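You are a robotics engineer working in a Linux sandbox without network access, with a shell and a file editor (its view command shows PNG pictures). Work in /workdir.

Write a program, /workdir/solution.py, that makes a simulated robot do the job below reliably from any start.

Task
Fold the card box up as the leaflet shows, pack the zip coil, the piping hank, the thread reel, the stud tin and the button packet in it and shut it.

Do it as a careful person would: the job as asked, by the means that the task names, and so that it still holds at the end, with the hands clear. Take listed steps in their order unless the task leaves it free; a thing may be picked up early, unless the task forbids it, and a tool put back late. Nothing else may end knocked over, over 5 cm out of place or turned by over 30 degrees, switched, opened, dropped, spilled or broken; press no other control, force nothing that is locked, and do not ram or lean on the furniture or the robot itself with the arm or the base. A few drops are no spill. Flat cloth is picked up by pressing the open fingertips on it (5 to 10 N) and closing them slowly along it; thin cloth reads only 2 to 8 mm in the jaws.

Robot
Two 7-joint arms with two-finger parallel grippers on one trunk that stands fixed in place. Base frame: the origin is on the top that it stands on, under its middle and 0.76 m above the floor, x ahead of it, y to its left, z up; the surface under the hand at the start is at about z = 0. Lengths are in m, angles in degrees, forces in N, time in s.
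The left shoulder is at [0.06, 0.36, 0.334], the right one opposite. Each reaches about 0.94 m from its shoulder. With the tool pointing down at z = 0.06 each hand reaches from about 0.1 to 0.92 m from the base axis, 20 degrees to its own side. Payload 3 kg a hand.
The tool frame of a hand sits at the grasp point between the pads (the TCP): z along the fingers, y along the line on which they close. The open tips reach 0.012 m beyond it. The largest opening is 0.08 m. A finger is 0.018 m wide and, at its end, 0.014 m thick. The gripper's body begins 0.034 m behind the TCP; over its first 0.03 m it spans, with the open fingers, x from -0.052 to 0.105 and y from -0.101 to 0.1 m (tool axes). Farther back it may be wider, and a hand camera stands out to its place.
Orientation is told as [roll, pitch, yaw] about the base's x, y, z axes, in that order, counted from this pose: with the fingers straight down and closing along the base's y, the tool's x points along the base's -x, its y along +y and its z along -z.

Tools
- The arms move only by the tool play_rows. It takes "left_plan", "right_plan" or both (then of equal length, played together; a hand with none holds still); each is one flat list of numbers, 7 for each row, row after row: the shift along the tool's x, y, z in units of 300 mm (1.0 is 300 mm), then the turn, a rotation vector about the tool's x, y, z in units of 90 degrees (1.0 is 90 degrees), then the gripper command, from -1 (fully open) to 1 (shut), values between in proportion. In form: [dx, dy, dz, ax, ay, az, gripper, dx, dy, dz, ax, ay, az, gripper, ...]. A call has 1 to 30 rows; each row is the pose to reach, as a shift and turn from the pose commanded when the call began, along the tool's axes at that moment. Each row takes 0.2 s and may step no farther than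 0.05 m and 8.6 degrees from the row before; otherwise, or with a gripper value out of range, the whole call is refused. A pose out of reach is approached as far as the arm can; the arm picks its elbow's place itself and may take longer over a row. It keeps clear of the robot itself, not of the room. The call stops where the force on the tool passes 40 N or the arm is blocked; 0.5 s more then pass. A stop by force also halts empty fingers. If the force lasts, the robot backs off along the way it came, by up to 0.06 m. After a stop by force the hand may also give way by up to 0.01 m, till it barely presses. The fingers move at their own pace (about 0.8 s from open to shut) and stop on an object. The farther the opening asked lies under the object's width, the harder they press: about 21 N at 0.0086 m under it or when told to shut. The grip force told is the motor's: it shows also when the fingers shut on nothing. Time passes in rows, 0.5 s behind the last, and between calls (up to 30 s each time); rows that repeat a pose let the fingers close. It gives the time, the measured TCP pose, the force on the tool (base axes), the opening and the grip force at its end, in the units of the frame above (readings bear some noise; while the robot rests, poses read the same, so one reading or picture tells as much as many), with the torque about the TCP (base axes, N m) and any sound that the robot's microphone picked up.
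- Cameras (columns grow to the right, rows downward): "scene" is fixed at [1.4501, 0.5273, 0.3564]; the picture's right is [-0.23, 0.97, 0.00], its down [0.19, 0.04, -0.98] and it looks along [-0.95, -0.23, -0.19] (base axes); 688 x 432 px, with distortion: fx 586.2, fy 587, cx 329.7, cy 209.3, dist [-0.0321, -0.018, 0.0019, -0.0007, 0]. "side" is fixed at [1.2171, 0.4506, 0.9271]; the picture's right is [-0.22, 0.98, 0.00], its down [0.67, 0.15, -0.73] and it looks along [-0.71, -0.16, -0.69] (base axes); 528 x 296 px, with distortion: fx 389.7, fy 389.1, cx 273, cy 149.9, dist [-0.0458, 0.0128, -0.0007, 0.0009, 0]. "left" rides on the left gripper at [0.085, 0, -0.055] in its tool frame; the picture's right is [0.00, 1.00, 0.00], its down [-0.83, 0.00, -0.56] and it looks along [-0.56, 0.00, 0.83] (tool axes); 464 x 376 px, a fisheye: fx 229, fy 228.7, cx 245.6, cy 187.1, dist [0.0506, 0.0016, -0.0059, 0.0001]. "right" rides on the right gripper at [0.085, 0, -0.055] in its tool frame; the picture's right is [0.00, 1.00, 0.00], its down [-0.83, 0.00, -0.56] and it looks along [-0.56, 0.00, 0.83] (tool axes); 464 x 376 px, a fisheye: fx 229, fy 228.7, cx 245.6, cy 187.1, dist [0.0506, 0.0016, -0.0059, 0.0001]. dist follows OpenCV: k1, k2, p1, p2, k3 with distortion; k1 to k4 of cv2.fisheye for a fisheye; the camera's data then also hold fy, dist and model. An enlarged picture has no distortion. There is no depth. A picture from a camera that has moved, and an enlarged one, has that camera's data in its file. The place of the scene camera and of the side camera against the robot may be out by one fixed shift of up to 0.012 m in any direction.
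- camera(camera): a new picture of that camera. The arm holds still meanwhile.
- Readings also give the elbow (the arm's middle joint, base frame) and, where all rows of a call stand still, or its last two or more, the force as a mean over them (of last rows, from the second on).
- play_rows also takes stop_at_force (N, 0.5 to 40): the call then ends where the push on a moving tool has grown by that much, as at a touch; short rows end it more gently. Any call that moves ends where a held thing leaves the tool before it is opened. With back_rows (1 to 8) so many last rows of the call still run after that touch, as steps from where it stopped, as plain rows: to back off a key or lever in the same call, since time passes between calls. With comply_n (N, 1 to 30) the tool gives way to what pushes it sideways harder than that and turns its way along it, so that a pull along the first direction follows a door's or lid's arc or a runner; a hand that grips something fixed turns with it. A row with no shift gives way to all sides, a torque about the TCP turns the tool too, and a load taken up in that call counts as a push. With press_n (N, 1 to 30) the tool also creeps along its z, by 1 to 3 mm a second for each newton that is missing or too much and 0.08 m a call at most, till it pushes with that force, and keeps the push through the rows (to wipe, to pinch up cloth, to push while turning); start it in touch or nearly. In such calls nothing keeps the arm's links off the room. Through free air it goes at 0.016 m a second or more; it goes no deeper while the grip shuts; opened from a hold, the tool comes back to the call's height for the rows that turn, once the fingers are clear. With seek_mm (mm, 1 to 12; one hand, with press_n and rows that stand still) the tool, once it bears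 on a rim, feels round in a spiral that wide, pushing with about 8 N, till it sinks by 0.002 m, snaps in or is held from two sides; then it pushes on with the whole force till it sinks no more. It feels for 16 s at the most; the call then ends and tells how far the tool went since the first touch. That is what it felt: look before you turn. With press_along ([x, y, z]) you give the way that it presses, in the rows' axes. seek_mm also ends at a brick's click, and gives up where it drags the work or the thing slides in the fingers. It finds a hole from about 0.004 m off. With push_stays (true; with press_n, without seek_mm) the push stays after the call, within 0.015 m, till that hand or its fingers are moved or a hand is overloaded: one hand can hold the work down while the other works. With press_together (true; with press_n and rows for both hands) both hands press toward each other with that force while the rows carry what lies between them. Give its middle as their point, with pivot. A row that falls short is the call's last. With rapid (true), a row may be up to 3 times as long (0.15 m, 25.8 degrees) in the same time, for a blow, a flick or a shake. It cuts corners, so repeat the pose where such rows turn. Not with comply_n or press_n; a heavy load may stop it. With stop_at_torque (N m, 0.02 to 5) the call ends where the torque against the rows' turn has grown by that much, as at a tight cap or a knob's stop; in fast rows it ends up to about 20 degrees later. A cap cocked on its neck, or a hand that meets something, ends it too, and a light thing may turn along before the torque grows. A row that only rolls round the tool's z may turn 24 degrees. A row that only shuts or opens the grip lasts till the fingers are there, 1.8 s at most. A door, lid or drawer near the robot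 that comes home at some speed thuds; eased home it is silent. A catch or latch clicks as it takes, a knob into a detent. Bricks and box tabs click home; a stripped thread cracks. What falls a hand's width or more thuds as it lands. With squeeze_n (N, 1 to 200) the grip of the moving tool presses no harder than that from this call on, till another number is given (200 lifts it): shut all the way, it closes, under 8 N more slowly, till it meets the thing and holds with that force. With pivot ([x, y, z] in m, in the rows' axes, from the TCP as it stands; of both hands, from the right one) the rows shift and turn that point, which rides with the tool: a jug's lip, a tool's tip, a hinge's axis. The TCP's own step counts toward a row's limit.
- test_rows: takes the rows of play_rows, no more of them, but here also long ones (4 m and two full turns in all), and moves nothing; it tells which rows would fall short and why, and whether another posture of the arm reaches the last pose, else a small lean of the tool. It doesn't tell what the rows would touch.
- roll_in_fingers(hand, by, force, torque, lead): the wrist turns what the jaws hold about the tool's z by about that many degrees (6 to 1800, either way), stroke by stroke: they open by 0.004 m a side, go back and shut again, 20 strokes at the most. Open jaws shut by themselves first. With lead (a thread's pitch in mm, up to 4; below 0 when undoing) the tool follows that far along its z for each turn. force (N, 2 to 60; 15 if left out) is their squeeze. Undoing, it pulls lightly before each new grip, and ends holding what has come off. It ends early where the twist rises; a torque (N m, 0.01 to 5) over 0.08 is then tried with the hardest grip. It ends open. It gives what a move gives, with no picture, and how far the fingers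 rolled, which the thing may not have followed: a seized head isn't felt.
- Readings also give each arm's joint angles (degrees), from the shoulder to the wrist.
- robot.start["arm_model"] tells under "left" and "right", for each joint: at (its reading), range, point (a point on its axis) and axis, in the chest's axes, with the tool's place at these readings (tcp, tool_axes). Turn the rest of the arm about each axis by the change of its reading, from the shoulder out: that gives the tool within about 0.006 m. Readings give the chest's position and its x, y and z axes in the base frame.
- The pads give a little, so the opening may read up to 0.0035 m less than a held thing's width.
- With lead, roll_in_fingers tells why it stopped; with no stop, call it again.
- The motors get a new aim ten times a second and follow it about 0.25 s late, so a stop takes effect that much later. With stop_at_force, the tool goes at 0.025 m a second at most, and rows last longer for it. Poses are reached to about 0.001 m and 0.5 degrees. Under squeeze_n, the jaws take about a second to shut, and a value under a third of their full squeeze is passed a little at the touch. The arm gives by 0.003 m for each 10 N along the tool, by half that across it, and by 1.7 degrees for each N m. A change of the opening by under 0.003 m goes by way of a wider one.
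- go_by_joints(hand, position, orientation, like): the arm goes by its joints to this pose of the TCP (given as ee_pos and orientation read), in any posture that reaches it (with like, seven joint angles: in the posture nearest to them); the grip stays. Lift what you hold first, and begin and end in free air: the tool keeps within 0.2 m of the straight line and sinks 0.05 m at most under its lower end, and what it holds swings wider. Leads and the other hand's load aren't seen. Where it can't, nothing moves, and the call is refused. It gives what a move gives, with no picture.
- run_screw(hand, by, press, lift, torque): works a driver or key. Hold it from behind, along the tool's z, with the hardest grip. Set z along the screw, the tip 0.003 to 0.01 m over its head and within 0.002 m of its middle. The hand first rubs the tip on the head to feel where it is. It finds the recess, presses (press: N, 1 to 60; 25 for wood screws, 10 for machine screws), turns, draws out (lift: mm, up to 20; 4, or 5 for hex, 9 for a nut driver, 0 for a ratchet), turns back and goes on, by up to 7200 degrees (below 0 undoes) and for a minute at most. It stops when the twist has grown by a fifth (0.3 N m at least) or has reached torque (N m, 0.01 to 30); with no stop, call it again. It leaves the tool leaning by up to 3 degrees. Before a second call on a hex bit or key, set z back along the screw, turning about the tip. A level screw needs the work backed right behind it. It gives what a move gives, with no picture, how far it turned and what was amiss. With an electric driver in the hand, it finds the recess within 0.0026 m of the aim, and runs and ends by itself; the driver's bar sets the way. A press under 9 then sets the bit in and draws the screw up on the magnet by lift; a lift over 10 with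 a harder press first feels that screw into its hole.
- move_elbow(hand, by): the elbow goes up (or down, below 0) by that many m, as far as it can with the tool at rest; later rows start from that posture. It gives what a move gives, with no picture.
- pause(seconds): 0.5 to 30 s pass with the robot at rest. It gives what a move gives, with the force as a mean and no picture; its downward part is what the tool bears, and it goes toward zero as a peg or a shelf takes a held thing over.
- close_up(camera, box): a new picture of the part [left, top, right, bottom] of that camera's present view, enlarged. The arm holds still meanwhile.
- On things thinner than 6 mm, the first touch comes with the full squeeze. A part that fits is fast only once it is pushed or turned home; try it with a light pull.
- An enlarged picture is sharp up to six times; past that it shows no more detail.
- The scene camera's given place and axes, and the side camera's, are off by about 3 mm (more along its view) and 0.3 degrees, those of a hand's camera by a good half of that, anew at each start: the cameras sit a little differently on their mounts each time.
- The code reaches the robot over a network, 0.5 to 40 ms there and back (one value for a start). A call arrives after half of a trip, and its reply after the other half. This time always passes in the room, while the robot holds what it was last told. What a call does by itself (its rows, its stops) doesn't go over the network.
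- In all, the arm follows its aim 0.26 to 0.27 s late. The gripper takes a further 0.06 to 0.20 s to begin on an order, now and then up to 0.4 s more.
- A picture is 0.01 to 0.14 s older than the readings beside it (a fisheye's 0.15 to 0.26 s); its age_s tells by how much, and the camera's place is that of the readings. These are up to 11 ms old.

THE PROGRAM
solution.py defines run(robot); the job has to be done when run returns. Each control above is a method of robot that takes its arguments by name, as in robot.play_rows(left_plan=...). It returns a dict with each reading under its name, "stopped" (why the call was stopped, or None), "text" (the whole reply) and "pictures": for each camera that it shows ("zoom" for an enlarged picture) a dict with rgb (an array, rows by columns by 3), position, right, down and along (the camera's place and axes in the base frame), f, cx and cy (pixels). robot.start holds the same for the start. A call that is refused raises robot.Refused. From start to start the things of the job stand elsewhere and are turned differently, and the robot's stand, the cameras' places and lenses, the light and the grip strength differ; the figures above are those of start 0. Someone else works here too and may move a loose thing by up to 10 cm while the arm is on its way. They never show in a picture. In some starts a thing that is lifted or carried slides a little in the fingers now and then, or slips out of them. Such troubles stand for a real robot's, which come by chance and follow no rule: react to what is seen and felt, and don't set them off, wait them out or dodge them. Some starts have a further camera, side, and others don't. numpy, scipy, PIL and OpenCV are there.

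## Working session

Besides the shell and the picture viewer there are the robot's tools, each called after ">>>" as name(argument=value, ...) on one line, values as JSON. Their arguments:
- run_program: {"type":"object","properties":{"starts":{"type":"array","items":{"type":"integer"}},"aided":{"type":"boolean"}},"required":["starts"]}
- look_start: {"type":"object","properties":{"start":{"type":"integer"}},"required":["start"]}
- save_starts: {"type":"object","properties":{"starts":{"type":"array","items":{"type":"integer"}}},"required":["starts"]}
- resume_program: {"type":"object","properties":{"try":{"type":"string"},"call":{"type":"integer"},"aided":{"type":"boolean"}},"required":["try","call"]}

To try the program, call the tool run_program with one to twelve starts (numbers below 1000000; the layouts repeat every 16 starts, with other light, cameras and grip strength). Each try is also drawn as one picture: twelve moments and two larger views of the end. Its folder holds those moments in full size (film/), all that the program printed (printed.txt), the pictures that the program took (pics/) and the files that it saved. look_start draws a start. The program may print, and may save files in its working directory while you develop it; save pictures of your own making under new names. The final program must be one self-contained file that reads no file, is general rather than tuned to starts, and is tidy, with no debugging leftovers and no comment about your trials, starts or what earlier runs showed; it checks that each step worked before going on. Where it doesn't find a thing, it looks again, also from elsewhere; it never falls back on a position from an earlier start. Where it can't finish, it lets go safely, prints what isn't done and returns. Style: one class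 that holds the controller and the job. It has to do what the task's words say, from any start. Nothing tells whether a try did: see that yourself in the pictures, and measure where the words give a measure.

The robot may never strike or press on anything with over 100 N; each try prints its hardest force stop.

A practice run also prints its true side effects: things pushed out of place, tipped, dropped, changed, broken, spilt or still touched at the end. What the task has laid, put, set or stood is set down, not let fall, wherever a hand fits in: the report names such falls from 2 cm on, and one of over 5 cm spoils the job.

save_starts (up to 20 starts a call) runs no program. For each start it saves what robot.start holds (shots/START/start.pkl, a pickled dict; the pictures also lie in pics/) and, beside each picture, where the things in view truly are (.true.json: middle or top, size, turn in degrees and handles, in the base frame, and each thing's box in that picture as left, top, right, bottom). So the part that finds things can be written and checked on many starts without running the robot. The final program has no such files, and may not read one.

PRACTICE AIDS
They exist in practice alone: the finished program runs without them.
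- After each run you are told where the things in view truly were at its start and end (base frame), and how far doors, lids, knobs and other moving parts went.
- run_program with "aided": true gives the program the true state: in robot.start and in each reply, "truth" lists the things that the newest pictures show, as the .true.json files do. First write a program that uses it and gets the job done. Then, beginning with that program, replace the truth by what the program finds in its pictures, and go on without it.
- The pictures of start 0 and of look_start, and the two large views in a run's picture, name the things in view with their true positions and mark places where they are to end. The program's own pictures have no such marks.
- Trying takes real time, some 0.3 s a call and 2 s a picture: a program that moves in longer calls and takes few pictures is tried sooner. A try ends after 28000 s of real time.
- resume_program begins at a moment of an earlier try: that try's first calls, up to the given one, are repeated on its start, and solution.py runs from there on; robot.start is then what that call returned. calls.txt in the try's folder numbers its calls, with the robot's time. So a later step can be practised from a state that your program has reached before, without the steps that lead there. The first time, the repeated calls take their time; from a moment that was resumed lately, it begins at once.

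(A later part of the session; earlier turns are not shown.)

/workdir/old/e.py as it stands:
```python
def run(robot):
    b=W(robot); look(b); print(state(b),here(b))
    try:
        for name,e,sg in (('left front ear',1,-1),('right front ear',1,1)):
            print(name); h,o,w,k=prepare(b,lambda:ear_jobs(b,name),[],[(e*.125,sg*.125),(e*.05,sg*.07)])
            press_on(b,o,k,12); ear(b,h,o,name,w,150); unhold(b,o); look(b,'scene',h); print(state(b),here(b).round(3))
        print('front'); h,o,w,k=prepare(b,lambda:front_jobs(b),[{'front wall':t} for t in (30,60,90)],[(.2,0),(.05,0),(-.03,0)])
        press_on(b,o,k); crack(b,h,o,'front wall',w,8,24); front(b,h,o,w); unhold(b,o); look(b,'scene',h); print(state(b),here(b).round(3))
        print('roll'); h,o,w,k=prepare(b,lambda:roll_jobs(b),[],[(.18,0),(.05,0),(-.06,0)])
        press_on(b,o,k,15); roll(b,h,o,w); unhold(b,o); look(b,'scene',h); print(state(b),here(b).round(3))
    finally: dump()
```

```bash
cd /workdir && cat src/4_motion.py
```

```text
# -------------------------------------------------------------------------------------------------------- controller

LATTICE = np.stack(np.meshgrid(np.arange(0.12, 0.47, 0.015), np.arange(0.07, 0.54, 0.015), np.arange(-186, 181, 6),
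                               indexing="ij"), -1)


class BoxPacker:
    """The controller and the job. A stopped move raises InterruptedError, a step that can't be done RuntimeError."""

    def __init__(self, robot):
        self.robot = robot
        self.readings = dict(robot.start)
        self.aim = {hand: self.pose(hand) for hand in HANDS}
        self.opening = {hand: min(self.readings[f"{hand}_grip_width"], 0.08) for hand in HANDS}
        self.random = np.random.default_rng(0)
        self.busy, self.gripping, self.shunned, self.heard = [], {}, [], ""
        self.place = None
        self.angles = dict.fromkeys(PANELS, 0.0)
        self.leaflet = self.leaflet_foot = self.tray = self.table_edge = None

    # ------------------------------------------------------------------------------------------ readings and moves

    def call(self, control, **arguments):
        reply = getattr(self.robot, control)(**arguments)
        self.readings.update(reply)
        self.heard += "".join(line for line in reply["text"].splitlines() if line.startswith("heard"))
        return reply

    def pose(self, hand):
        rotation = Rotation.from_euler("xyz", self.readings[f"{hand}_orientation"], degrees=True).as_matrix() @ DOWN
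        return np.array(self.readings[f"{hand}_ee_pos"]), rotation

    def joints(self, hand):
        return np.radians(SIGNS[hand] * self.readings[f"{hand}_joint angles"] + OFFSETS)

    def force(self, hand):
        return np.array(self.readings[f"{hand}_force"])

    def on_table(self, point, rotation=np.eye(3)):
        """A pose given in the box's frame, in the base frame."""
        frame, origin = place_frame(self.place)
        return origin + frame @ point, frame @ rotation

    def play(self, hand, rows, **options):
        """Plays rows of (point, rotation, opening). Card may slip from the jaws unheeded unless they have taken it."""
        while rows:
            part, (origin, axes) = rows[:30], self.aim[hand]
            plan = [np.r_[axes.T @ (p - origin) / 0.3, Rotation.from_matrix(axes.T @ r).as_rotvec() / (np.pi / 2), 1 - w / 0.04]
                    for p, r, w in part]
            reply = self.call("play_rows", **{f"{hand}_plan": np.concatenate(plan).tolist()}, **options)
            stop = reply["stopped"] or ("out of reach" if "out of reach" in reply["text"] else "")
            self.aim[hand], self.opening[hand], rows = part[-1][:2], part[-1][2], rows[30:]
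            if stop:
                self.aim.update({h: self.pose(h) for h in HANDS if h == hand or "force" in stop})
                slip = re.search(r"row (\d+).*left the tool", stop)
                if not slip or hand in self.gripping:
                    raise InterruptedError(stop)
                rows = part[max(int(slip[1]) - 2, 0):] + rows

    def move(self, hand, *stops, step=0.04, **options):
        """Goes straight from stop to stop; each is a point or a dict of `point`, `rotation`, `opening`, `step`."""
        (point, rotation), opening, rows = self.aim[hand], self.opening[hand], []
        for stop in stops:
            stop = stop if isinstance(stop, dict) else dict(point=stop)
            goal, facing, opening = stop.get("point", point), stop.get("rotation", rotation), stop.get("opening", opening)
            spin = Rotation.from_matrix(rotation.T @ facing).as_rotvec()
            count = max(1, int(np.ceil(max(norm(goal - point) / stop.get("step", step), np.degrees(norm(spin)) / 8))))
            rows += [(point + (goal - point) * k, rotation @ Rotation.from_rotvec(spin * k).as_matrix(), opening)
                     for k in np.arange(1, count + 1) / count]
            point, rotation = goal, facing
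        self.play(hand, rows, **options)

    def grip(self, hand, opening, rows=4, **options):
        self.play(hand, [(*self.aim[hand], opening)] * rows, **options)

    def push(self, hand, way, newtons, step, ease=False):
        """Creeps along a way until the hand pushes with that force, or back if it may ease; tells whether it does."""
        for _ in range(6):
            missing = newtons + self.force(hand) @ way
            if ease and missing < -3:
                self.move(hand, self.aim[hand][0] + way * missing / 4000, step=step)
                return True
            if missing < 1.5 + 0.04 * newtons:
                return True
            self.move(hand, self.aim[hand][0] + way * np.clip(missing / 3000, 0.001, 0.0035), step=step)
        return False

    def take(self, hand, rows=5, squeeze=200):
        """Shuts the jaws and gives the width of what they hold."""
        self.gripping[hand] = 0.08
        self.grip(hand, 0, rows, squeeze_n=squeeze)
        self.gripping[hand] = np.clip(self.readings[f"{hand}_grip_width"] + 0.009, 0.03, 0.08)
        return self.readings[f"{hand}_grip_width"]

    def release(self, hand):
        if hand in self.gripping:
            self.grip(hand, self.gripping[hand], 3, squeeze_n=200)
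            del self.gripping[hand]

    def let_go(self):
        """Opens what grips and lifts the hands that are at work, the one that came last first."""
        while self.busy:
            hand = self.busy.pop()
            for aside in (0, 0, 0.02, 0.04):
                with contextlib.suppress(InterruptedError):
                    self.release(hand)
                    point = self.pose(hand)[0]
                    point += aside * unit((point - FOOT[OTHER[hand]]) * [1, 1, 0])
                    self.move(hand, dict(point=point + Z * 0.003, step=0.004), above(point))
                    break

    # -------------------------------------------------------------------------------------------------- clearances

    def room_for_spheres(self, centres, radii):
        """Clearance of spheres on a forearm or hand from the leaflet, the tray, the robot's pole and its feet."""
        x, y, z = np.moveaxis(centres, -1, 0)
        room = np.minimum(block_distance(centres, self.leaflet) - 0.01, block_distance(centres, self.tray))
        room = np.minimum(room, np.hypot(x + 0.11 * z, y) - np.where(z < 0.16, 0.075, 0.04))
        to_foot = np.sqrt((x - FOOT["left"][0]) ** 2 + (np.abs(y) - FOOT["left"][1]) ** 2 + np.maximum(z - 0.12, 0) ** 2)
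        walls = np.minimum(np.minimum(x + 0.21, 0.85 - x), np.minimum(y + 0.53, 0.85 - y))
        return (np.minimum(np.minimum(room, to_foot - 0.107), walls) - radii).min(-1)

    def room_for_arm(self, hand, spheres, blocks):
        """Clearance of an arm from the room, both shoulders and the tall parts of the box."""
        links = ARM & ~PALM
        room = np.minimum(self.room_for_spheres(spheres[..., ARM, :], RADII[ARM]), (spheres[..., links, 2] - RADII[links]).min(-1) - 0.07)
        room = np.minimum(room, sphere_gap(spheres[..., WRIST, :], RADII[WRIST], spheres[..., SHOULDER, :], RADII[SHOULDER]) + 0.006)
        shoulder = FOOT[OTHER[hand]] + np.outer((0.17, 0.25, 0.333), Z)
        room = np.minimum(room, sphere_gap(spheres[..., ARM, :], RADII[ARM], shoulder, np.full(3, 0.06)))
        for block in blocks:
            room = np.minimum(room, (block_distance(spheres[..., links, :], block) - RADII[links]).min(-1))
        return room

    @staticmethod
    def card_blocks(place, states, least_height=0.0):
        frame, origin = place_frame(place)
        return [(frame @ r, origin + frame @ s, low, high) for state in states for r, s, low, high in raised_blocks(state).values()
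                if s[2] + np.maximum(r[2] * low, r[2] * high).sum() > least_height]

    def overhang(self, places, rim):
        """How far the box's weight lies beyond a safe line inside the table's left edge."""
        s = np.sin(np.radians(places[..., 2]))
        weight = np.maximum(-0.04 * s, -0.08 * s) if rim[:, 0].min() < -0.25 else np.maximum(0.035, -0.07 * s)
        return places[..., 1] + weight + 0.035 - self.table_edge

    def supported(self, job, places):
        """Whether the spot of the box on which a job presses lies on the table."""
        return "pressed" not in job or places[..., 1] + job["pressed"] * np.sin(np.radians(places[..., 2])) < self.table_edge - 0.003

    def room_for_box(self, places, rim, leeway=0.0):
        """Clearance of the card's rim at the places. What lies flat passes under the robot's foot and pole."""
        yaw = np.radians(places[..., 2:])
        c, s = np.cos(yaw), np.sin(yaw)
        x, y = places[..., :1] + c * rim[:, 0] - s * rim[:, 1], places[..., 1:2] + s * rim[:, 0] + c * rim[:, 1]
        ground = np.stack([x, y, 0 * x], -1)
        room = np.minimum(block_distance(ground, self.leaflet_foot), block_distance(ground + np.outer(rim[:, 2], Z), self.tray))
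        up = rim[:, 2] > 0.008
        behind, aside = FOOT["left"][0] - x[..., up], y[..., up] - FOOT["left"][1]
        to_foot = np.hypot(behind - np.clip(behind, 0, 0.1), aside) - 0.078 - 0.3 * np.clip(behind, 0, 0.06)
        room[..., up] = np.minimum(room[..., up], np.minimum(to_foot, np.hypot(x[..., up], y[..., up]) - 0.055))
        return np.minimum(np.minimum(room, x + 0.22).min(-1), leeway - self.overhang(places, rim))

    # ---------------------------------------------------------------------------------------------------- postures

    def postures(self, hand, options, place, blocks, step=9.0, most=60, avoid=None):
        """Postures that carry a hand through options of a bundle: arrays of clearance, merit, option and joint path."""
        if not options["options"]:
            return None
        frame, origin = place_frame(place)
        points, rotations = origin + options["points"] @ frame.T, frame @ options["rotations"]
        palm = points[..., None, :] + SPHERES[PALM, 1:4] @ np.swapaxes(rotations, -1, -2)
        room = np.minimum(self.room_for_spheres(palm, RADII[PALM]),
                          self.room_for_spheres(tip_spheres(points, rotations, options["width"]), 0.012)).min(1)
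        if avoid is not None:
            pressed = points[:, -1, 1] < self.table_edge - 0.015
            apart = sphere_gap(palm[:, -1, None, None], RADII[PALM], avoid[..., WRIST, :], RADII[WRIST]).min(2).max(1)
            room = np.where(pressed, np.minimum(room, apart), -1)
        wrist = norm(points - 0.207 * rotations[..., 2] - FOOT[hand] - 0.333 * Z).min(1)
        rank = np.minimum(room, 0.018) + options["merit"] + 0.3 * np.minimum(wrist - 0.3, 0)
        chosen = [i for i in np.argsort(-rank) if room[i] > -0.003 and wrist[i] > 0.19][:most]
        if not chosen:
            return None
        joints, index = solve_arm(hand, points[chosen, 0], rotations[chosen, 0], step)
        index, (low, high) = np.array(chosen)[index], LIMITS[hand]
        clear, path = np.minimum(room[index], 0.018), np.zeros((len(index), 0, 7))
        for k in range(points.shape[1]):
            if not len(index):
                return None
            if k:
                joints, miss = follow(hand, joints, points[index, k], rotations[index, k])
                clear = np.where(miss > 0.003, -1, clear)
            slack = np.minimum(joints - low, high - joints)
            slack[:, 3] = np.minimum(2 * slack[:, 3], -0.6 - joints[:, 3])
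            clear = np.minimum(clear, np.minimum(0.15 * (slack.min(1) - 0.06), self.room_for_arm(hand, arm_spheres(hand, joints), blocks)))
            path, good = np.concatenate([path, joints[:, None]], 1), clear > -0.003
            joints, index, clear, path = joints[good], index[good], clear[good], path[good]
        if not len(index):
            return None
        start = path[:, 0]
        merit = (options["merit"][index] - 0.004 * start[:, 2] ** 2 - 0.002 * np.abs(start[:, 4]) - 0.008 * (np.abs(start[:, 1]) < 0.1)
                 - 0.001 * np.abs(start - self.joints(hand)).sum(1) + self.random.normal(0, 0.0005, len(index)))
        for posture in (q for name, q in self.shunned if name == hand):
            merit -= 0.02 * (np.abs(start - posture).max(1) < 0.3)
        return clear, merit, index, path

    def plan_hand(self, hand, work, hold, place, states):
        """The best postures for `hand` to do the work while the other one holds, or keeps away if `hold` is None."""
        other, blocks = OTHER[hand], self.card_blocks(place, states, 0.075)
        found = self.postures(hand, work, place, blocks)
        if found is None:
            return None
        clear, merit, index, path = found
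        best = []
        for i in np.argsort(-clear - merit):
            if len(best) < 10 and all(np.abs(path[i, 0] - path[j, 0]).max() > 0.45 for j in best):
                best.append(i)
        spheres = arm_spheres(hand, path[best])
        if hold is None:
            idle = np.vstack([self.joints(other), PARKED[other]])
            room = np.minimum(self.room_in_passing(other, idle, self.card_blocks(place, states)) + 0.01, 0.018)
            partner = room, np.r_[0.006, 0, 0, 0], None, idle[:, None]
        else:
            partner = self.postures(other, hold, place, blocks, 15.0, 36, spheres)
            if partner is None:
                return None
        partner_spheres, plan = arm_spheres(other, partner[3][:, -1]), None
        for i, poses in zip(best, spheres):
            both, alive = np.minimum(partner[0], clear[i]), np.arange(len(partner[0]))
            for pose in poses[::-1]:
                alive = alive[both[alive] + merit[i] + partner[1][alive] > (plan["score"] if plan else -0.1)]
                if len(alive):
                    both[alive] = np.minimum(both[alive], sphere_gap(partner_spheres[alive], RADII, pose, RADII))
            score = both[alive] + merit[i] + partner[1][alive] + 5 * np.minimum(both[alive], 0)
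            if len(alive) and (plan is None or score.max() > plan["score"]):
                j = alive[score.argmax()]
                plan = dict(score=score.max(), clear=both[j], hand=hand, work=work["options"][index[i]],
                            hold=hold and hold["options"][partner[2][j]], postures={hand: path[i, 0], other: partner[3][j, 0]})
        return plan

    def plan_job(self, job, place):
        if not self.supported(job, place):
            return None
        plans = [self.plan_hand(hand, work, hold, place, job["states"])
                 for work, hold in job["pairs"] for hand in job.get("hands", HANDS)]
        plan = max((p for p in plans if p and p["clear"] > 0), key=lambda p: p["score"], default=None)
        return plan if plan and ("needs" not in job or job["needs"](place)) else None

    def plan_alone(self, options, width=0.0, hands=HANDS, place=None):
        """The best way for one hand to follow one of the options, which are given in the base frame."""
        place = self.place if place is None else place
        frame, origin = place_frame(place)
        local = [dict(o, poses=[(frame.T @ (p - origin), frame.T @ r) for p, r in o["poses"]]) for o in options]
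< truncated 69 characters >], states=[self.angles], hands=hands), place)

    # ------------------------------------------------------------------------------------------------------ travel

    def room_in_passing(self, hand, joints, blocks, other=None):
        spheres, tool = arm_spheres(hand, joints), joint_frames(hand, joints)[:, 7]
        room = self.room_for_arm(hand, spheres, ())
        if other is not None:
            room = np.minimum(room, sphere_gap(spheres, RADII, arm_spheres(OTHER[hand], other), RADII))
        tips = tip_spheres(tool[:, :3, 3], tool[:, :3, :3], self.opening[hand])
        centres, radii = np.concatenate([spheres[:, WRIST], tips], 1), np.r_[RADII[WRIST], np.full(4, 0.016)]
        room = np.minimum(room, np.minimum(self.room_for_spheres(tips, 0.016), (centres[..., 2] - radii).min(-1) - 0.045))
        for block in blocks:
            room = np.minimum(room, (block_distance(centres, block) - radii).min(-1) - 0.01)
        return room

    def wish(self, hand, joints, target):
        """A posture worth trying next: the hand shifted, the arm parked, or something on the way to the target."""
        kind, noise = self.random.integers(6), self.random.normal(0, 1, 7)
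        if kind < 2:
            tool = joint_frames(hand, joints[None])[:, 7]
            joints = follow(hand, joints[None], tool[:, :3, 3] + 0.08 * noise[:3] + 0.1 * kind * Z, tool[:, :3, :3])[0][0]
        elif kind == 2:
            joints = np.r_[PARKED[hand][self.random.integers(len(PARKED[hand]))][:6], (joints[6] + target[6]) / 2]
        else:
            joints = joints + (target - joints) * self.random.uniform(0, 1.2) + 0.2 * (kind - 3) * noise
        return np.clip(joints, LIMITS[hand][0] + 0.1, LIMITS[hand][1] - 0.1)

    def route(self, goal, direct):
        """Pairs of postures that lead to a goal with one arm moving at a time, found by growing a tree from either end."""
        ends, blocks = np.array([[self.joints(hand) for hand in HANDS], goal]), self.card_blocks(self.place, [self.angles])
        rooms = np.array([[self.room_in_passing(HANDS[i], end[i:i + 1], blocks, end[1 - i])[0] for i in (0, 1)] for end in ends])

        def advance(pair, i, posture):
            line = np.linspace(pair[i], posture, int(np.abs(posture - pair[i]).max() / 0.06) + 2)
            need = (rooms[:, i] + 0.03 * np.abs(line[:, None] - ends[:, i]).max(2)).min(1) - 0.003
            free = self.room_in_passing(HANDS[i], line, blocks, pair[1 - i]) > np.minimum(need, 0.012)
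            moved = pair.copy()
            moved[i] = line[-1 if free.all() else max(free.argmin() - 2, 0)]
            return moved

        def join(a, b):
            for i in (0, 1):
                middle = advance(a, i, b[i])
                if (middle[i] == b[i]).all() and (advance(middle, 1 - i, b[1 - i]) == b).all():
                    return [middle, b]
            return None

        trees, path = [[[end]] for end in ends], [*ends] if direct and join(*ends) else None
        for attempt in range(1200 * (rooms[1].min() > -0.01)):
            if path:
                break
            grown, met, i = trees[attempt % 2], trees[1 - attempt % 2], self.random.integers(2)
            branch = grown[int(len(grown) * self.random.uniform() ** 0.6)] if attempt % 10 > 1 else grown[0]
            node = advance(branch[-1], i, self.wish(HANDS[i], branch[-1][i], met[0][0][i]))
            if np.abs(node - branch[-1]).max() > 0.15 and abs(node[i, 1]) > 0.1:
                grown.append(branch + [node])
                for nearest in [min(met, key=lambda b: np.abs(b[-1] - node).sum()), met[self.random.integers(len(met))]]:
                    if not path and join(*(node, nearest[-1])[::-1 if attempt % 2 else 1]):
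                        path = (grown[-1] + nearest[::-1])[::-1 if attempt % 2 else 1]
        route, at = path and [path[0]], 0
        while path and at < len(path) - 1:
            for k in range(len(path) - 1 if direct or at else 1, at, -1):
                steps = join(path[at], path[k])
                if steps:
                    break
            route, at = route + (steps or [path[k]]), k
        return route

    @staticmethod
    def legs(hand, start, goal):
        """Splits a move by joints so that the tool keeps near a straight line in each leg."""
        for count in itertools.count(1):
            track = joint_frames(hand, np.linspace(start, goal, 8 * count + 1))[:, 7, :3, 3]
            parts = [track[8 * i:8 * i + 9] for i in range(count)]
            if all(norm(p - np.linspace(p[0], p[-1], 9)).max() < 0.12 and p[:, 2].min() > p[[0, -1], 2].min() - 0.03 for p in parts):
                break
        choices = [[start + (goal - start) * (i + d) / count for d in (0, -0.15, 0.15, -0.3, 0.3)] for i in range(1, count)]
        return [next((q for q in c if abs(q[1]) > 0.1), c[0]) for c in choices] + [goal]

    def travel(self, hand, start, goal):
        """Moves one arm by its joints and tells whether it kept to the way."""
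        for posture in self.legs(hand, start, goal):
            tool = joint_frames(hand, posture)[7]
            try:
                reply = self.call("go_by_joints", hand=hand, position=tool[:3, 3].tolist(),
                                  orientation=Rotation.from_matrix(tool[:3, :3] @ DOWN).as_euler("xyz", degrees=True).tolist(),
                                  like=(SIGNS[hand] * (np.degrees(posture) - OFFSETS)).tolist())
            except self.robot.Refused:
                return False
            self.aim[hand] = self.pose(hand) if reply["stopped"] else (tool[:3, 3], tool[:3, :3])
            if reply["stopped"] or np.abs(self.joints(hand) - posture).max() > 0.25:
                return False
        return True

    def take_postures(self, goals):
        """Brings both arms to their postures; where one refuses or strays, a new route is found from there."""
        for attempt in range(4):
            route = self.route([goals[hand] for hand in HANDS], attempt == 0)
            if route is None:
                break
            if all(self.travel(hand, a[i], b[i]) for a, b in zip(route, route[1:]) for i, hand in enumerate(HANDS)
                   if np.abs(b[i] - a[i]).max() > 0.01):
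                return True
        self.shunned += list(goals.items())
        return False

    # --------------------------------------------------------------------------------------------- placing the box

    def box_ways(self):
        """The cost of sliding the box to each place of the lattice, and a function that gives the way there."""
        rim, nodes = card_rim(self.angles), LATTICE.reshape(-1, 3)
        leeway = max(self.overhang(self.place, rim) + 0.006, 0)
        room = np.concatenate([self.room_for_box(part, rim, leeway) for part in np.array_split(nodes, 20)])
        least = min(self.room_for_box(self.place, rim, leeway) - 0.004, 0.002)
        toll = np.where(room > least, 1 + 300 * np.maximum(0.012 - room, 0), np.inf)
        grid, links = np.arange(len(nodes)).reshape(LATTICE.shape[:3]), []
        for step in [s for s in itertools.product((-1, 0, 1), repeat=3) if s > (0, 0, 0)]:
            a, b = (grid[tuple(slice(max(k * d, 0), n + min(k * d, 0)) for d, n in zip(step, grid.shape))].ravel() for k in (1, -1))
            cost = place_span(nodes[a], nodes[b]) * (toll[a] + toll[b]) / 2
            links.append(np.c_[a, b, cost][np.isfinite(cost)])
        near = np.flatnonzero((place_span(nodes, self.place) < 0.03) & np.isfinite(toll))
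        links.append(np.c_[np.full(len(near), len(nodes)), near, (place_span(nodes[near], self.place) + 1e-6) * toll[near]])
        a, b, cost = np.vstack(links).T
        graph = sparse.csr_matrix((cost, (a.astype(int), b.astype(int))), shape=(len(nodes) + 1,) * 2)
        costs, previous = dijkstra(graph, directed=False, indices=len(nodes), return_predecessors=True)

        def way_to(node):
            way = []
            while node != len(nodes):
                way, node = [nodes[node]] + way, previous[node]
            way, kept = np.array([self.place] + way), [0]
            rooms = np.minimum(self.room_for_box(way, rim, leeway), 0.011) - 0.001
            while kept[-1] < len(way) - 1:
                at = kept[-1]
                kept.append(next(k for k in range(len(way) - 1, at, -1) if k == at + 1 or (
                    self.room_for_box(place_line(way[at], way[k], 0.012), rim, leeway) > np.interp(
                        np.linspace(at, k, len(place_line(way[at], way[k], 0.012))), np.arange(len(way)), rooms)).all()))
            return np.vstack([way[:1]] + [place_line(way[a], way[b], 0.03)[1:] for a, b in zip(kept, kept[1:])])

        return costs[:-1], way_to

    def ease(self, job, places):
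        """A quick guess at how well the arms can do a job at the places."""
        pairs = [(work, hold) for work, hold in job["pairs"] if work["options"] and (hold is None or hold["options"])]
        if not pairs:
            return np.zeros(len(places))
        work, hold = pairs[len(pairs) // 2]
        spots = [b["points"][:, 1:, :2].mean(0) for b in (work, hold or work)]
        yaw = np.radians(places[:, 2:])
        spots = [np.stack([places[:, :1] + np.cos(yaw) * s[:, 0] - np.sin(yaw) * s[:, 1],
                           places[:, 1:2] + np.sin(yaw) * s[:, 0] + np.cos(yaw) * s[:, 1], 0 * yaw * s[:, 0]], -1) for s in spots]
        to_foot = [norm(s - FOOT["left"]).min(1) for s in spots]
        free = sum(np.minimum(block_distance(s, self.leaflet_foot).min(1), 0.1) for s in spots)
        leftwards = (spots[0].mean(1) - spots[1].mean(1)) @ (0.5, 0.85, 0)
        return 0.5 * free + np.max([np.minimum(to_foot[a], 0.32) + np.minimum(to_foot[1 - a], 0.22) + 0.25 * s * leftwards
                                    for a, s in ((0, 1), (1, -1))], 0)

    def find_place(self, job, rim, ahead):
        """The way to a place where the job, and if possible the jobs ahead, can be done with room to spare."""
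        costs, way_to = self.box_ways()
        low, high = job.get("yaws", (-999, 999))
        places = LATTICE.reshape(-1, 3)
        nodes = np.flatnonzero(np.isfinite(costs) & (places[:, 2] > low) & (places[:, 2] < high) & self.supported(job, places + 0.004 * Y))
        room = np.concatenate([self.room_for_box(part, rim) for part in np.array_split(places[nodes], 20)])
        nodes, room = nodes[room > 0.007], room[room > 0.007]
        places = places[nodes]
        promise = self.ease(job, places) + sum(0.5 * self.ease(j, places) for j in ahead) + np.minimum(room, 0.025) - 0.12 * costs[nodes]
        best, best_worth = None, 0.0
        for attempt in range(min(90, len(places))):
            i = promise.argmax()
            span = place_span(places, places[i])
            promise -= np.where(span < 0.03, 1, 0.02 * np.exp(-span / 0.08))
            plan = self.plan_job(job, places[i])
            worth = plan and min(plan["clear"], room[i], 0.012) * (1 + sum(
                j.get("yaws", (-999,))[0] < places[i, 2] and self.plan_job(j, places[i]) is not None for j in ahead))
            if plan and worth > best_worth:
                best, best_worth = nodes[i], worth
            if best_worth >= np.interp(attempt, [0, 12, 30, 60], [0.011 * (1 + len(ahead)), 0.011, 0.008, 0.004]):
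                break
        return None if best is None else way_to(best)

    def slide_box(self, way):
        """Slides the box along a way, in as many grips as that takes."""
        for _ in range(4):
            grips = grip_options(self.angles)
            for count in sorted({len(way), 2 * len(way) // 3 + 1, len(way) // 3 + 1, 3, 2} & set(range(2, len(way) + 1)))[::-1]:
                frames = [place_frame(place) for place in way[:count]]
                plan = self.plan_alone([option([(o + f @ g["pose"][0], f @ g["pose"][1]) for f, o in frames], g["merit"], grip=g)
                                        for g in grips], 0.04)
                if plan:
                    break
            else:
                return
            if not self.take_postures(plan["postures"]):
                continue
            if not self.confirm_place():
                return
            with contextlib.suppress(InterruptedError):
                self.drag(plan["hand"], plan["work"]["grip"], way[1:count])
            self.let_go()
            self.locate_box()
            if count == len(way) or place_span(self.place, way[count - 1]) > 0.03:
                return
            way = np.vstack([self.place, way[count:]])

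    def drag(self, hand, grip, places):
        point, rotation = self.on_table(*grip["pose"])
        self.busy.append(hand)
        self.move(hand, dict(point=above(point), rotation=rotation, opening=grip["width"]), squeeze_n=200)
        if grip["panel"] == "floor":
            self.move(hand, point + Z * 0.012, dict(point=point + Z * 0.001, step=0.004), dict(point=point - Z * 0.002, step=0.001))
            self.push(hand, -Z, 6, 0.001)
            self.gripping[hand] = 0.08
            self.grip(hand, SLOT_SPAN - 0.008, 6, squeeze_n=12)
            held = abs(self.readings[f"{hand}_grip_width"] - SLOT_SPAN) < 0.003
        else:
            self.move(hand, point, step=0.02)
            held = self.take(hand, squeeze=15) > 0.001
        if held and len(places):
            sunk = self.aim[hand][0] - point
            try:
                self.move(hand, *[dict(point=o + f @ grip["pose"][0] + sunk, rotation=f @ grip["pose"][1])
                                  for f, o in map(place_frame, places)], step=0.014)
            finally:
                point, rotation = self.pose(hand)
                frame = rotation @ grip["pose"][1].T
                yaw = np.degrees(np.arctan2(frame[1, 0], frame[0, 0]))
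                self.place = np.r_[(point - frame @ grip["pose"][0])[:2], (yaw - places[-1, 2] + 180) % 360 - 180 + places[-1, 2]]

    def stage(self, make_job, ahead=(), arms=True):
        """Brings the box and both arms to where a job can be done, and gives the plan for it."""
        for attempt in range(8):
            job = make_job()
            rim = np.unique(np.vstack([card_rim(state) for state in job["states"] + [self.angles]]).round(4), axis=0)
            low, high = job.get("yaws", (-999, 999))
            fits = self.room_for_box(self.place, rim) > 0.001 and low - 10 < self.place[2] < high + 10
            plan = self.plan_job(job, self.place) if fits else None
            if plan is None or plan["clear"] < (0.005 if attempt == 0 else 0.001):
                way = self.find_place(job, rim, [make() for make in ahead] if attempt == 0 else [])
                if way is not None:
                    self.slide_box(way)
                    continue
                if plan is None:
                    break
            if plan and (not arms or self.take_postures(plan["postures"]) and self.confirm_place()):
                return plan
        raise RuntimeError("no place was found at which both hands reach the box")
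```

```bash
cd /workdir && cat aid.py e.py e_roll.py e_main.py mk.sh
```

```text
import json, time, pickle
np.set_printoptions(suppress=True)
def project(pic,P):
    d=np.asarray(P,float)-pic['position']
    x,y,z=d@pic['right'],d@pic['down'],d@pic['along']
    k=pic.get('dist')
    if pic.get('model')=='fisheye':
        r=np.hypot(x,y)+1e-12; t=np.arctan2(r,z); t2=t*t
        s=t*(1+t2*(k[0]+t2*(k[1]+t2*(k[2]+t2*k[3]))))/r; a,b=x*s,y*s
    else:
        z=np.maximum(z,1e-6); a,b=x/z,y/z
        if k is not None:
            r2=np.minimum(a*a+b*b,2); g=1+r2*(k[0]+r2*(k[1]+r2*k[4]))
            a,b=a*g+2*k[2]*a*b+k[3]*(r2+2*a*a),b*g+k[2]*(r2+2*b*b)+2*k[3]*a*b
    return np.stack([pic['f']*a+pic['cx'],pic.get('fy',pic['f'])*b+pic['cy']],-1)
NAMES = {n: 'card box ' + n.replace('wing', 'lid wing').replace('tuck', 'lid flap') for n in PANELS}
EDGES = [(.301,-.117,.448),(.406,-.085,.49),(.289,-.112,.45),(.35,-.107,.44),(.391,-.145,.44),(.313,-.113,.437),(.313,-.133,.5),(.324,-.156,.442),(.374,-.169,.44),(.377,-.113,.44),(.398,-.11,.435),(.277,.01,.525),(.407,-.137,.43),(.381,-.038,.485),(.328,-.099,.447),(.344,-.152,.45)]
class Aided(BoxPacker):
    def __init__(s, robot):
        s.T = {}; s.fresh = {}; s.looks = []; s.log = []; s.t0 = time.process_time(); super().__init__(robot); s.note(robot.start); s.scene = robot.start['pictures'].get('scene'); s.table_edge = .43; s.set_tray((.68, .25), 0); s.set_leaf((.35, -.1), -170)
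    def note(s, r):
        s.log.append({k: v for k, v in r.items() if k.startswith(('left_', 'right_')) or k == 'time'})
        tr = r.get('truth')
        for t in (tr['things'] if isinstance(tr, dict) else tr or []): s.T[t['name']] = t; s.fresh[t['name']] = t
        for l in r.get('text', '').split('\n'):
            if 'out of reach' in l or 'heard' in l and l != 'heard: click': print('!!', l[:170])
        if r.get('stopped'): print('STOP', r['stopped'][:75])
    def call(s, control, **k):
        try: r = super().call(control, **k)
        except s.robot.Refused as e: print('REF', end=' '); s.log.append(dict(refused=k, now={h: s.readings[h+'_joint angles'] for h in HANDS}, text=str(e))); raise
        s.note(r); s.log[-1]['call'] = control; s.log[-1]['like'] = k.get('like'); return r
    def set_tray(s, c, yaw): s.tray = (turn(Z, yaw), np.array([*c[:2], 0.]), np.array([-.08, -.135, -.05]), np.array([.08, .135, .033]))
    def set_leaf(s, c, yaw):
        a = np.radians(yaw); e = np.array([np.cos(a), np.sin(a), 0]); n = np.array([np.sin(a), -np.cos(a), 0]); up = Z*np.cos(.52)-n*np.sin(.52); o = np.array([*c[:2], 0])+n*.0965
        s.leaflet = (np.stack([e, up, np.cross(e, up)], 1), o, np.array([-.21, 0, -.004]), np.array([.21, .305, .004]))
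        s.leaflet_foot = (np.stack([e, -n, Z], 1), o, np.array([-.21, 0, -1]), np.array([.21, .19, 1]))
    def truth(s):
        b = s.T['card box']; yaw = b['yaw']-90; ref = 0 if s.place is None else s.place[2]
        A = {n: s.fresh[m]['now'] for n in PANELS for m in (NAMES[n],) if m in s.fresh and 'now' in s.fresh[m]}
        return np.array([*b['centre'][:2], (yaw-ref+180) % 360-180+ref]), A
    def update(s, names=()):
        if 'leaflet' in s.T: s.set_leaf(s.T['leaflet']['centre'], s.T['leaflet']['yaw']); s.table_edge = min(EDGES, key=lambda e: np.hypot(*(np.array(e[:2])-s.T['leaflet']['centre'][:2])))[2]
        if 'notions tray' in s.T: s.set_tray(s.T['notions tray']['centre'], s.T['notions tray']['yaw'])
        elif 'piping hank' in s.T: t = s.T['piping hank']; s.set_tray(t['centre']+turn(Z, t['yaw'])@[.036, 0, 0], t['yaw'])
        s.place, A = s.truth(); s.angles.update({n: a for n, a in A.items() if n in names or abs(a) > 6 or abs(s.angles[n]) > 6})
    def find_goods(s): s.goods = {n: (np.array(s.T[n]['centre'][:2]), s.T[n]['yaw']+(90 if (s.T[n]['size'][0]-GOODS[n][0])**2 < (s.T[n]['size'][1]-GOODS[n][0])**2 else 0)) for n in GOODS}
    def look(s, tag, cams=('zoom', 'left', 'right')):
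        s.fresh = {}; pics = {}
        if s.place is None: cams = ('scene', 'left', 'right')
        for c in cams:
            if c == 'zoom':
                px = project(s.scene, s.on_table(np.zeros(3))[0] + card_rim(s.angles) @ place_frame(s.place)[0].T); h, w = s.scene['rgb'].shape[:2]
                box = np.r_[np.maximum(px.min(0) - 20, 0), np.minimum(px.max(0) + 20, [w, h])].round().astype(int).tolist()
                r = s.call('close_up', camera='scene', box=box)
            elif c == 'tray':
                px = project(s.scene, s.tray[1] + np.array([(x, y, z) for x in (-.11, .11) for y in (-.16, .16) for z in (0, .04)]) @ s.tray[0].T); h, w = s.scene['rgb'].shape[:2]
                r = s.call('close_up', camera='scene', box=np.r_[np.maximum(px.min(0) - 10, 0), np.minimum(px.max(0) + 10, [w, h])].round().astype(int).tolist())
            else: r = s.call('camera', camera=c)
            pics.update({k: dict(v, rgb=cv2.imencode('.png', v['rgb'])[1].tobytes()) for k, v in r.get('pictures', {}).items()})
        s.looks.append(dict(tag=tag, pics=pics, truth=s.fresh, place=s.place, angles=dict(s.angles), readings={k: v for k, v in s.readings.items() if k.startswith(('left_', 'right_', 'time'))}))
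        if pics: pickle.dump(s.looks[-1], open('look%03d.pkl' % len(s.looks), 'wb'))
    def state(s, A=None): return ' '.join('%s:%.0f' % (''.join(w[0] for w in n.split()).upper() if ' ' in n else n, a) for n, a in (A or s.angles).items() if abs(a) > 1)
    def locate_box(s): s.look('locate'); s.update(); print('   at', s.place.round(3))
    def confirm_place(s):
        s.look('confirm', ('zoom',)); old = s.place; s.update()
        if place_span(old, s.place) > .006: print('   MOVED', old, s.place); return False
        return True
    def confirm_thing(s, name):
        s.look('pick ' + name, ('left', 'tray')); old = dict(s.goods); s.find_goods(); s.goods = {n: s.goods[n] for n in old}
        if norm(old[name][0] - s.goods[name][0]) > .004: print('   THING MOVED', old[name], s.goods[name]); return False
        return True
    def measure(s, names, hands=None): s.look('measure ' + ','.join(names), hands or ('zoom', 'left', 'right')); s.update(names); print('   t=%.0f cpu=%.0f' % (s.readings['time'], time.process_time()-s.t0), s.state(), s.place.round(3))
    def peak(s, plan):
        h = plan['hand']; s.look('peak', (h, 'zoom')); F = place_frame(s.place)[0].T
        print('   peak F', (F@s.force(h)).round(1), 'H', (F@s.force(OTHER[h])).round(1), 'w', s.readings[h+'_grip_width'], s.state(s.truth()[1]), s.truth()[0].round(3))
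    def stage(s, *a, **k):
        p = super().stage(*a, **k); ori = lambda R: Rotation.from_matrix(R@DOWN).as_euler('xyz', degrees=True).round()
        print('  %s works, clear %.3f' % (p['hand'], p['clear']), ori(p['work']['poses'][1][1]), *(('hold', p['hold']['poses'][1][0].round(3), ori(p['hold']['poses'][1][1])) if p['hold'] else ())); return p
    def slide_box(s, way): print('  slide', way[0].round(3), '->', way[-1].round(3), 'room %.3f' % s.room_for_box(way, card_rim(s.angles)).min(), 'cpu=%.0f' % (time.process_time()-s.t0)); super().slide_box(way)
def run(robot):
    b = Aided(robot)
    try: b.locate_box(); print(b.state()); job(b)
    finally: json.dump(b.log, open('log.json', 'w'), default=list)
def run(robot):
    b = Aided(robot)
    try: b.locate_box(); print(b.state()); job(b)
    finally: json.dump(b.log, open('log.json', 'w'), default=list)
def setup(b, upright):
    b.set_leaf((.391,-.145),172); b.set_tray((.571,.274),-175); b.table_edge=.44
    b.angles.update({'left side':82,'right side':83,'left front ear':78,'right front ear':79,'left back ear':-34,'right back ear':-39, 'front wall':44,'wall top':14})
    for n in upright: b.upright_side(n)
    plan = b.stage(lambda: roll_job(b.angles)); hand = plan['hand']; R0 = plan["work"]["poses"][0][1]
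    def stop(x, z, w, tilt=0, step=0.004):
        p, r = jaw_pose(R0, 0, x, z, w, tilt); return dict(b.stop_at(p, r), opening=w/1000, step=step)
    def show(tag, cams=None):
        b.look(tag, cams or (hand, 'zoom')); F, o = place_frame(b.place); A = b.truth()[1]; p = 1000*F.T@(b.pose(hand)[0]-o); w = 1000*b.readings[hand+'_grip_width']
        ax = [np.degrees(np.arccos(abs(b.fresh[m]['axis'][2]))) if m in b.fresh else -1 for m in (NAMES[EARS[0]], NAMES[EARS[1]])]
        lean = [np.degrees(np.arcsin(np.hypot(*b.fresh[m]['axis'][:2]))) if m in b.fresh else -1 for m in (NAMES[EARS[0]], NAMES[EARS[1]])]
        print(tag, 'tcp %.1f %.1f w %.1f g %.0f' % (p[0], p[2], w, b.readings[hand+'_grasp_force']), (F.T@b.force(hand)).round(1), *['%.0f' % A.get(n, np.nan) for n in ('front wall', 'wall top', 'inner wall', *EARS[:2], *SIDES)], 'lean %.0f %.0f' % tuple(lean), b.truth()[0].round(3), b.heard[-12:])
    return plan, hand, stop, show
def job(b):
    plan, hand, stop, show = setup(b, []); H = OTHER[hand]; R0 = plan["work"]["poses"][0][1]
    b.hold_down(plan, 18)
    path = roll_path(b.angles); print(np.round(path))
    first = stop(*path[0]); b.move(hand, dict(first, point=above(first["point"]), step=0.04), dict(first, step=0.025), squeeze_n=200)
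    b.move(hand, *[stop(*p, 0, .012) for p in path[1:7]]); show('up', (hand,))
    for p in path[7:]: b.move(hand, stop(*p, 0, .004)); show(p, (hand,))
    b.push(H, -Z, 10, .002, ease=True)
    sq = lambda w, t: dict(b.stop_at(*squeeze_pose(R0, 0, w, t)), step=.002)
    b.move(hand, dict(sq(27, -6), opening=.027)); 
    b.move(hand, dict(sq(25, -6), opening=0), squeeze_n=15); b.grip(hand, 0, 3); show('shut', (hand,))
    for cycle in range(3):
        for t in (2, 9, 16, 22, 10, 0):
            b.move(hand, *[sq(1000*b.readings[hand+'_grip_width'], t)]*2); show(t, (hand,))
        if b.readings[hand+'_grip_width'] < .0105: break
    b.grip(hand, 0, 3, squeeze_n=12)
    b.move(hand, dict(stop(83.5, 9, 0), step=0.001)); show('down')
    b.push(hand, -Z, 26, 0.001); show('pressed')
    b.gripping[hand] = .03; b.let_go(); b.measure([])
def run(robot):
    b = Aided(robot)
    try: b.locate_box(); print(b.state()); job(b)
    finally: json.dump(b.log, open('log.json', 'w'), default=list)
def setup(b, upright):
    b.set_leaf((.391,-.145),172); b.set_tray((.571,.274),-175); b.table_edge=.44
    b.angles.update({'left side':82,'right side':83,'left front ear':78,'right front ear':79,'left back ear':-34,'right back ear':-39, 'front wall':44,'wall top':14})
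    for n in upright: b.upright_side(n)
    plan = b.stage(lambda: roll_job(b.angles)); hand = plan['hand']; R0 = plan["work"]["poses"][0][1]
    def stop(x, z, w, tilt=0, step=0.004):
        p, r = jaw_pose(R0, 0, x, z, w, tilt); return dict(b.stop_at(p, r), opening=w/1000, step=step)
    def show(tag, cams=None):
        b.look(tag, cams or (hand, 'zoom')); F, o = place_frame(b.place); A = b.truth()[1]; p = 1000*F.T@(b.pose(hand)[0]-o); w = 1000*b.readings[hand+'_grip_width']
        ax = [np.degrees(np.arccos(abs(b.fresh[m]['axis'][2]))) if m in b.fresh else -1 for m in (NAMES[EARS[0]], NAMES[EARS[1]])]
        lean = [np.degrees(np.arcsin(np.hypot(*b.fresh[m]['axis'][:2]))) if m in b.fresh else -1 for m in (NAMES[EARS[0]], NAMES[EARS[1]])]
        print(tag, 'tcp %.1f %.1f w %.1f g %.0f' % (p[0], p[2], w, b.readings[hand+'_grasp_force']), (F.T@b.force(hand)).round(1), *['%.0f' % A.get(n, np.nan) for n in ('front wall', 'wall top', 'inner wall', *EARS[:2], *SIDES)], 'lean %.0f %.0f' % tuple(lean), b.truth()[0].round(3), b.heard[-12:])
    return plan, hand, stop, show
def run(robot):
    b = Aided(robot)
    try: b.update(); b.locate_box(); job(b)
    finally: json.dump(b.log, open('log.json', 'w'), default=list)
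def job(b):
    b.look('tray', ('tray',)); b.update(); b.find_goods(); names = list(OVERFOLD)
    for n, m in zip(names, names[1:] + [None]): b.fold(n, m)
    b.look('tray', ('tray',)); b.find_goods()
    b.pack_all()
    try: b.insist('shut', b.shut_lid, ['lid', 'back wall'], lambda: b.angles['lid'] > 84, 1)
    finally: b.call('pause', seconds=10); b.measure(list(PANELS))
#!/bin/sh
cat src/[1-8]*.py aid.py "$1" > solution.py
```

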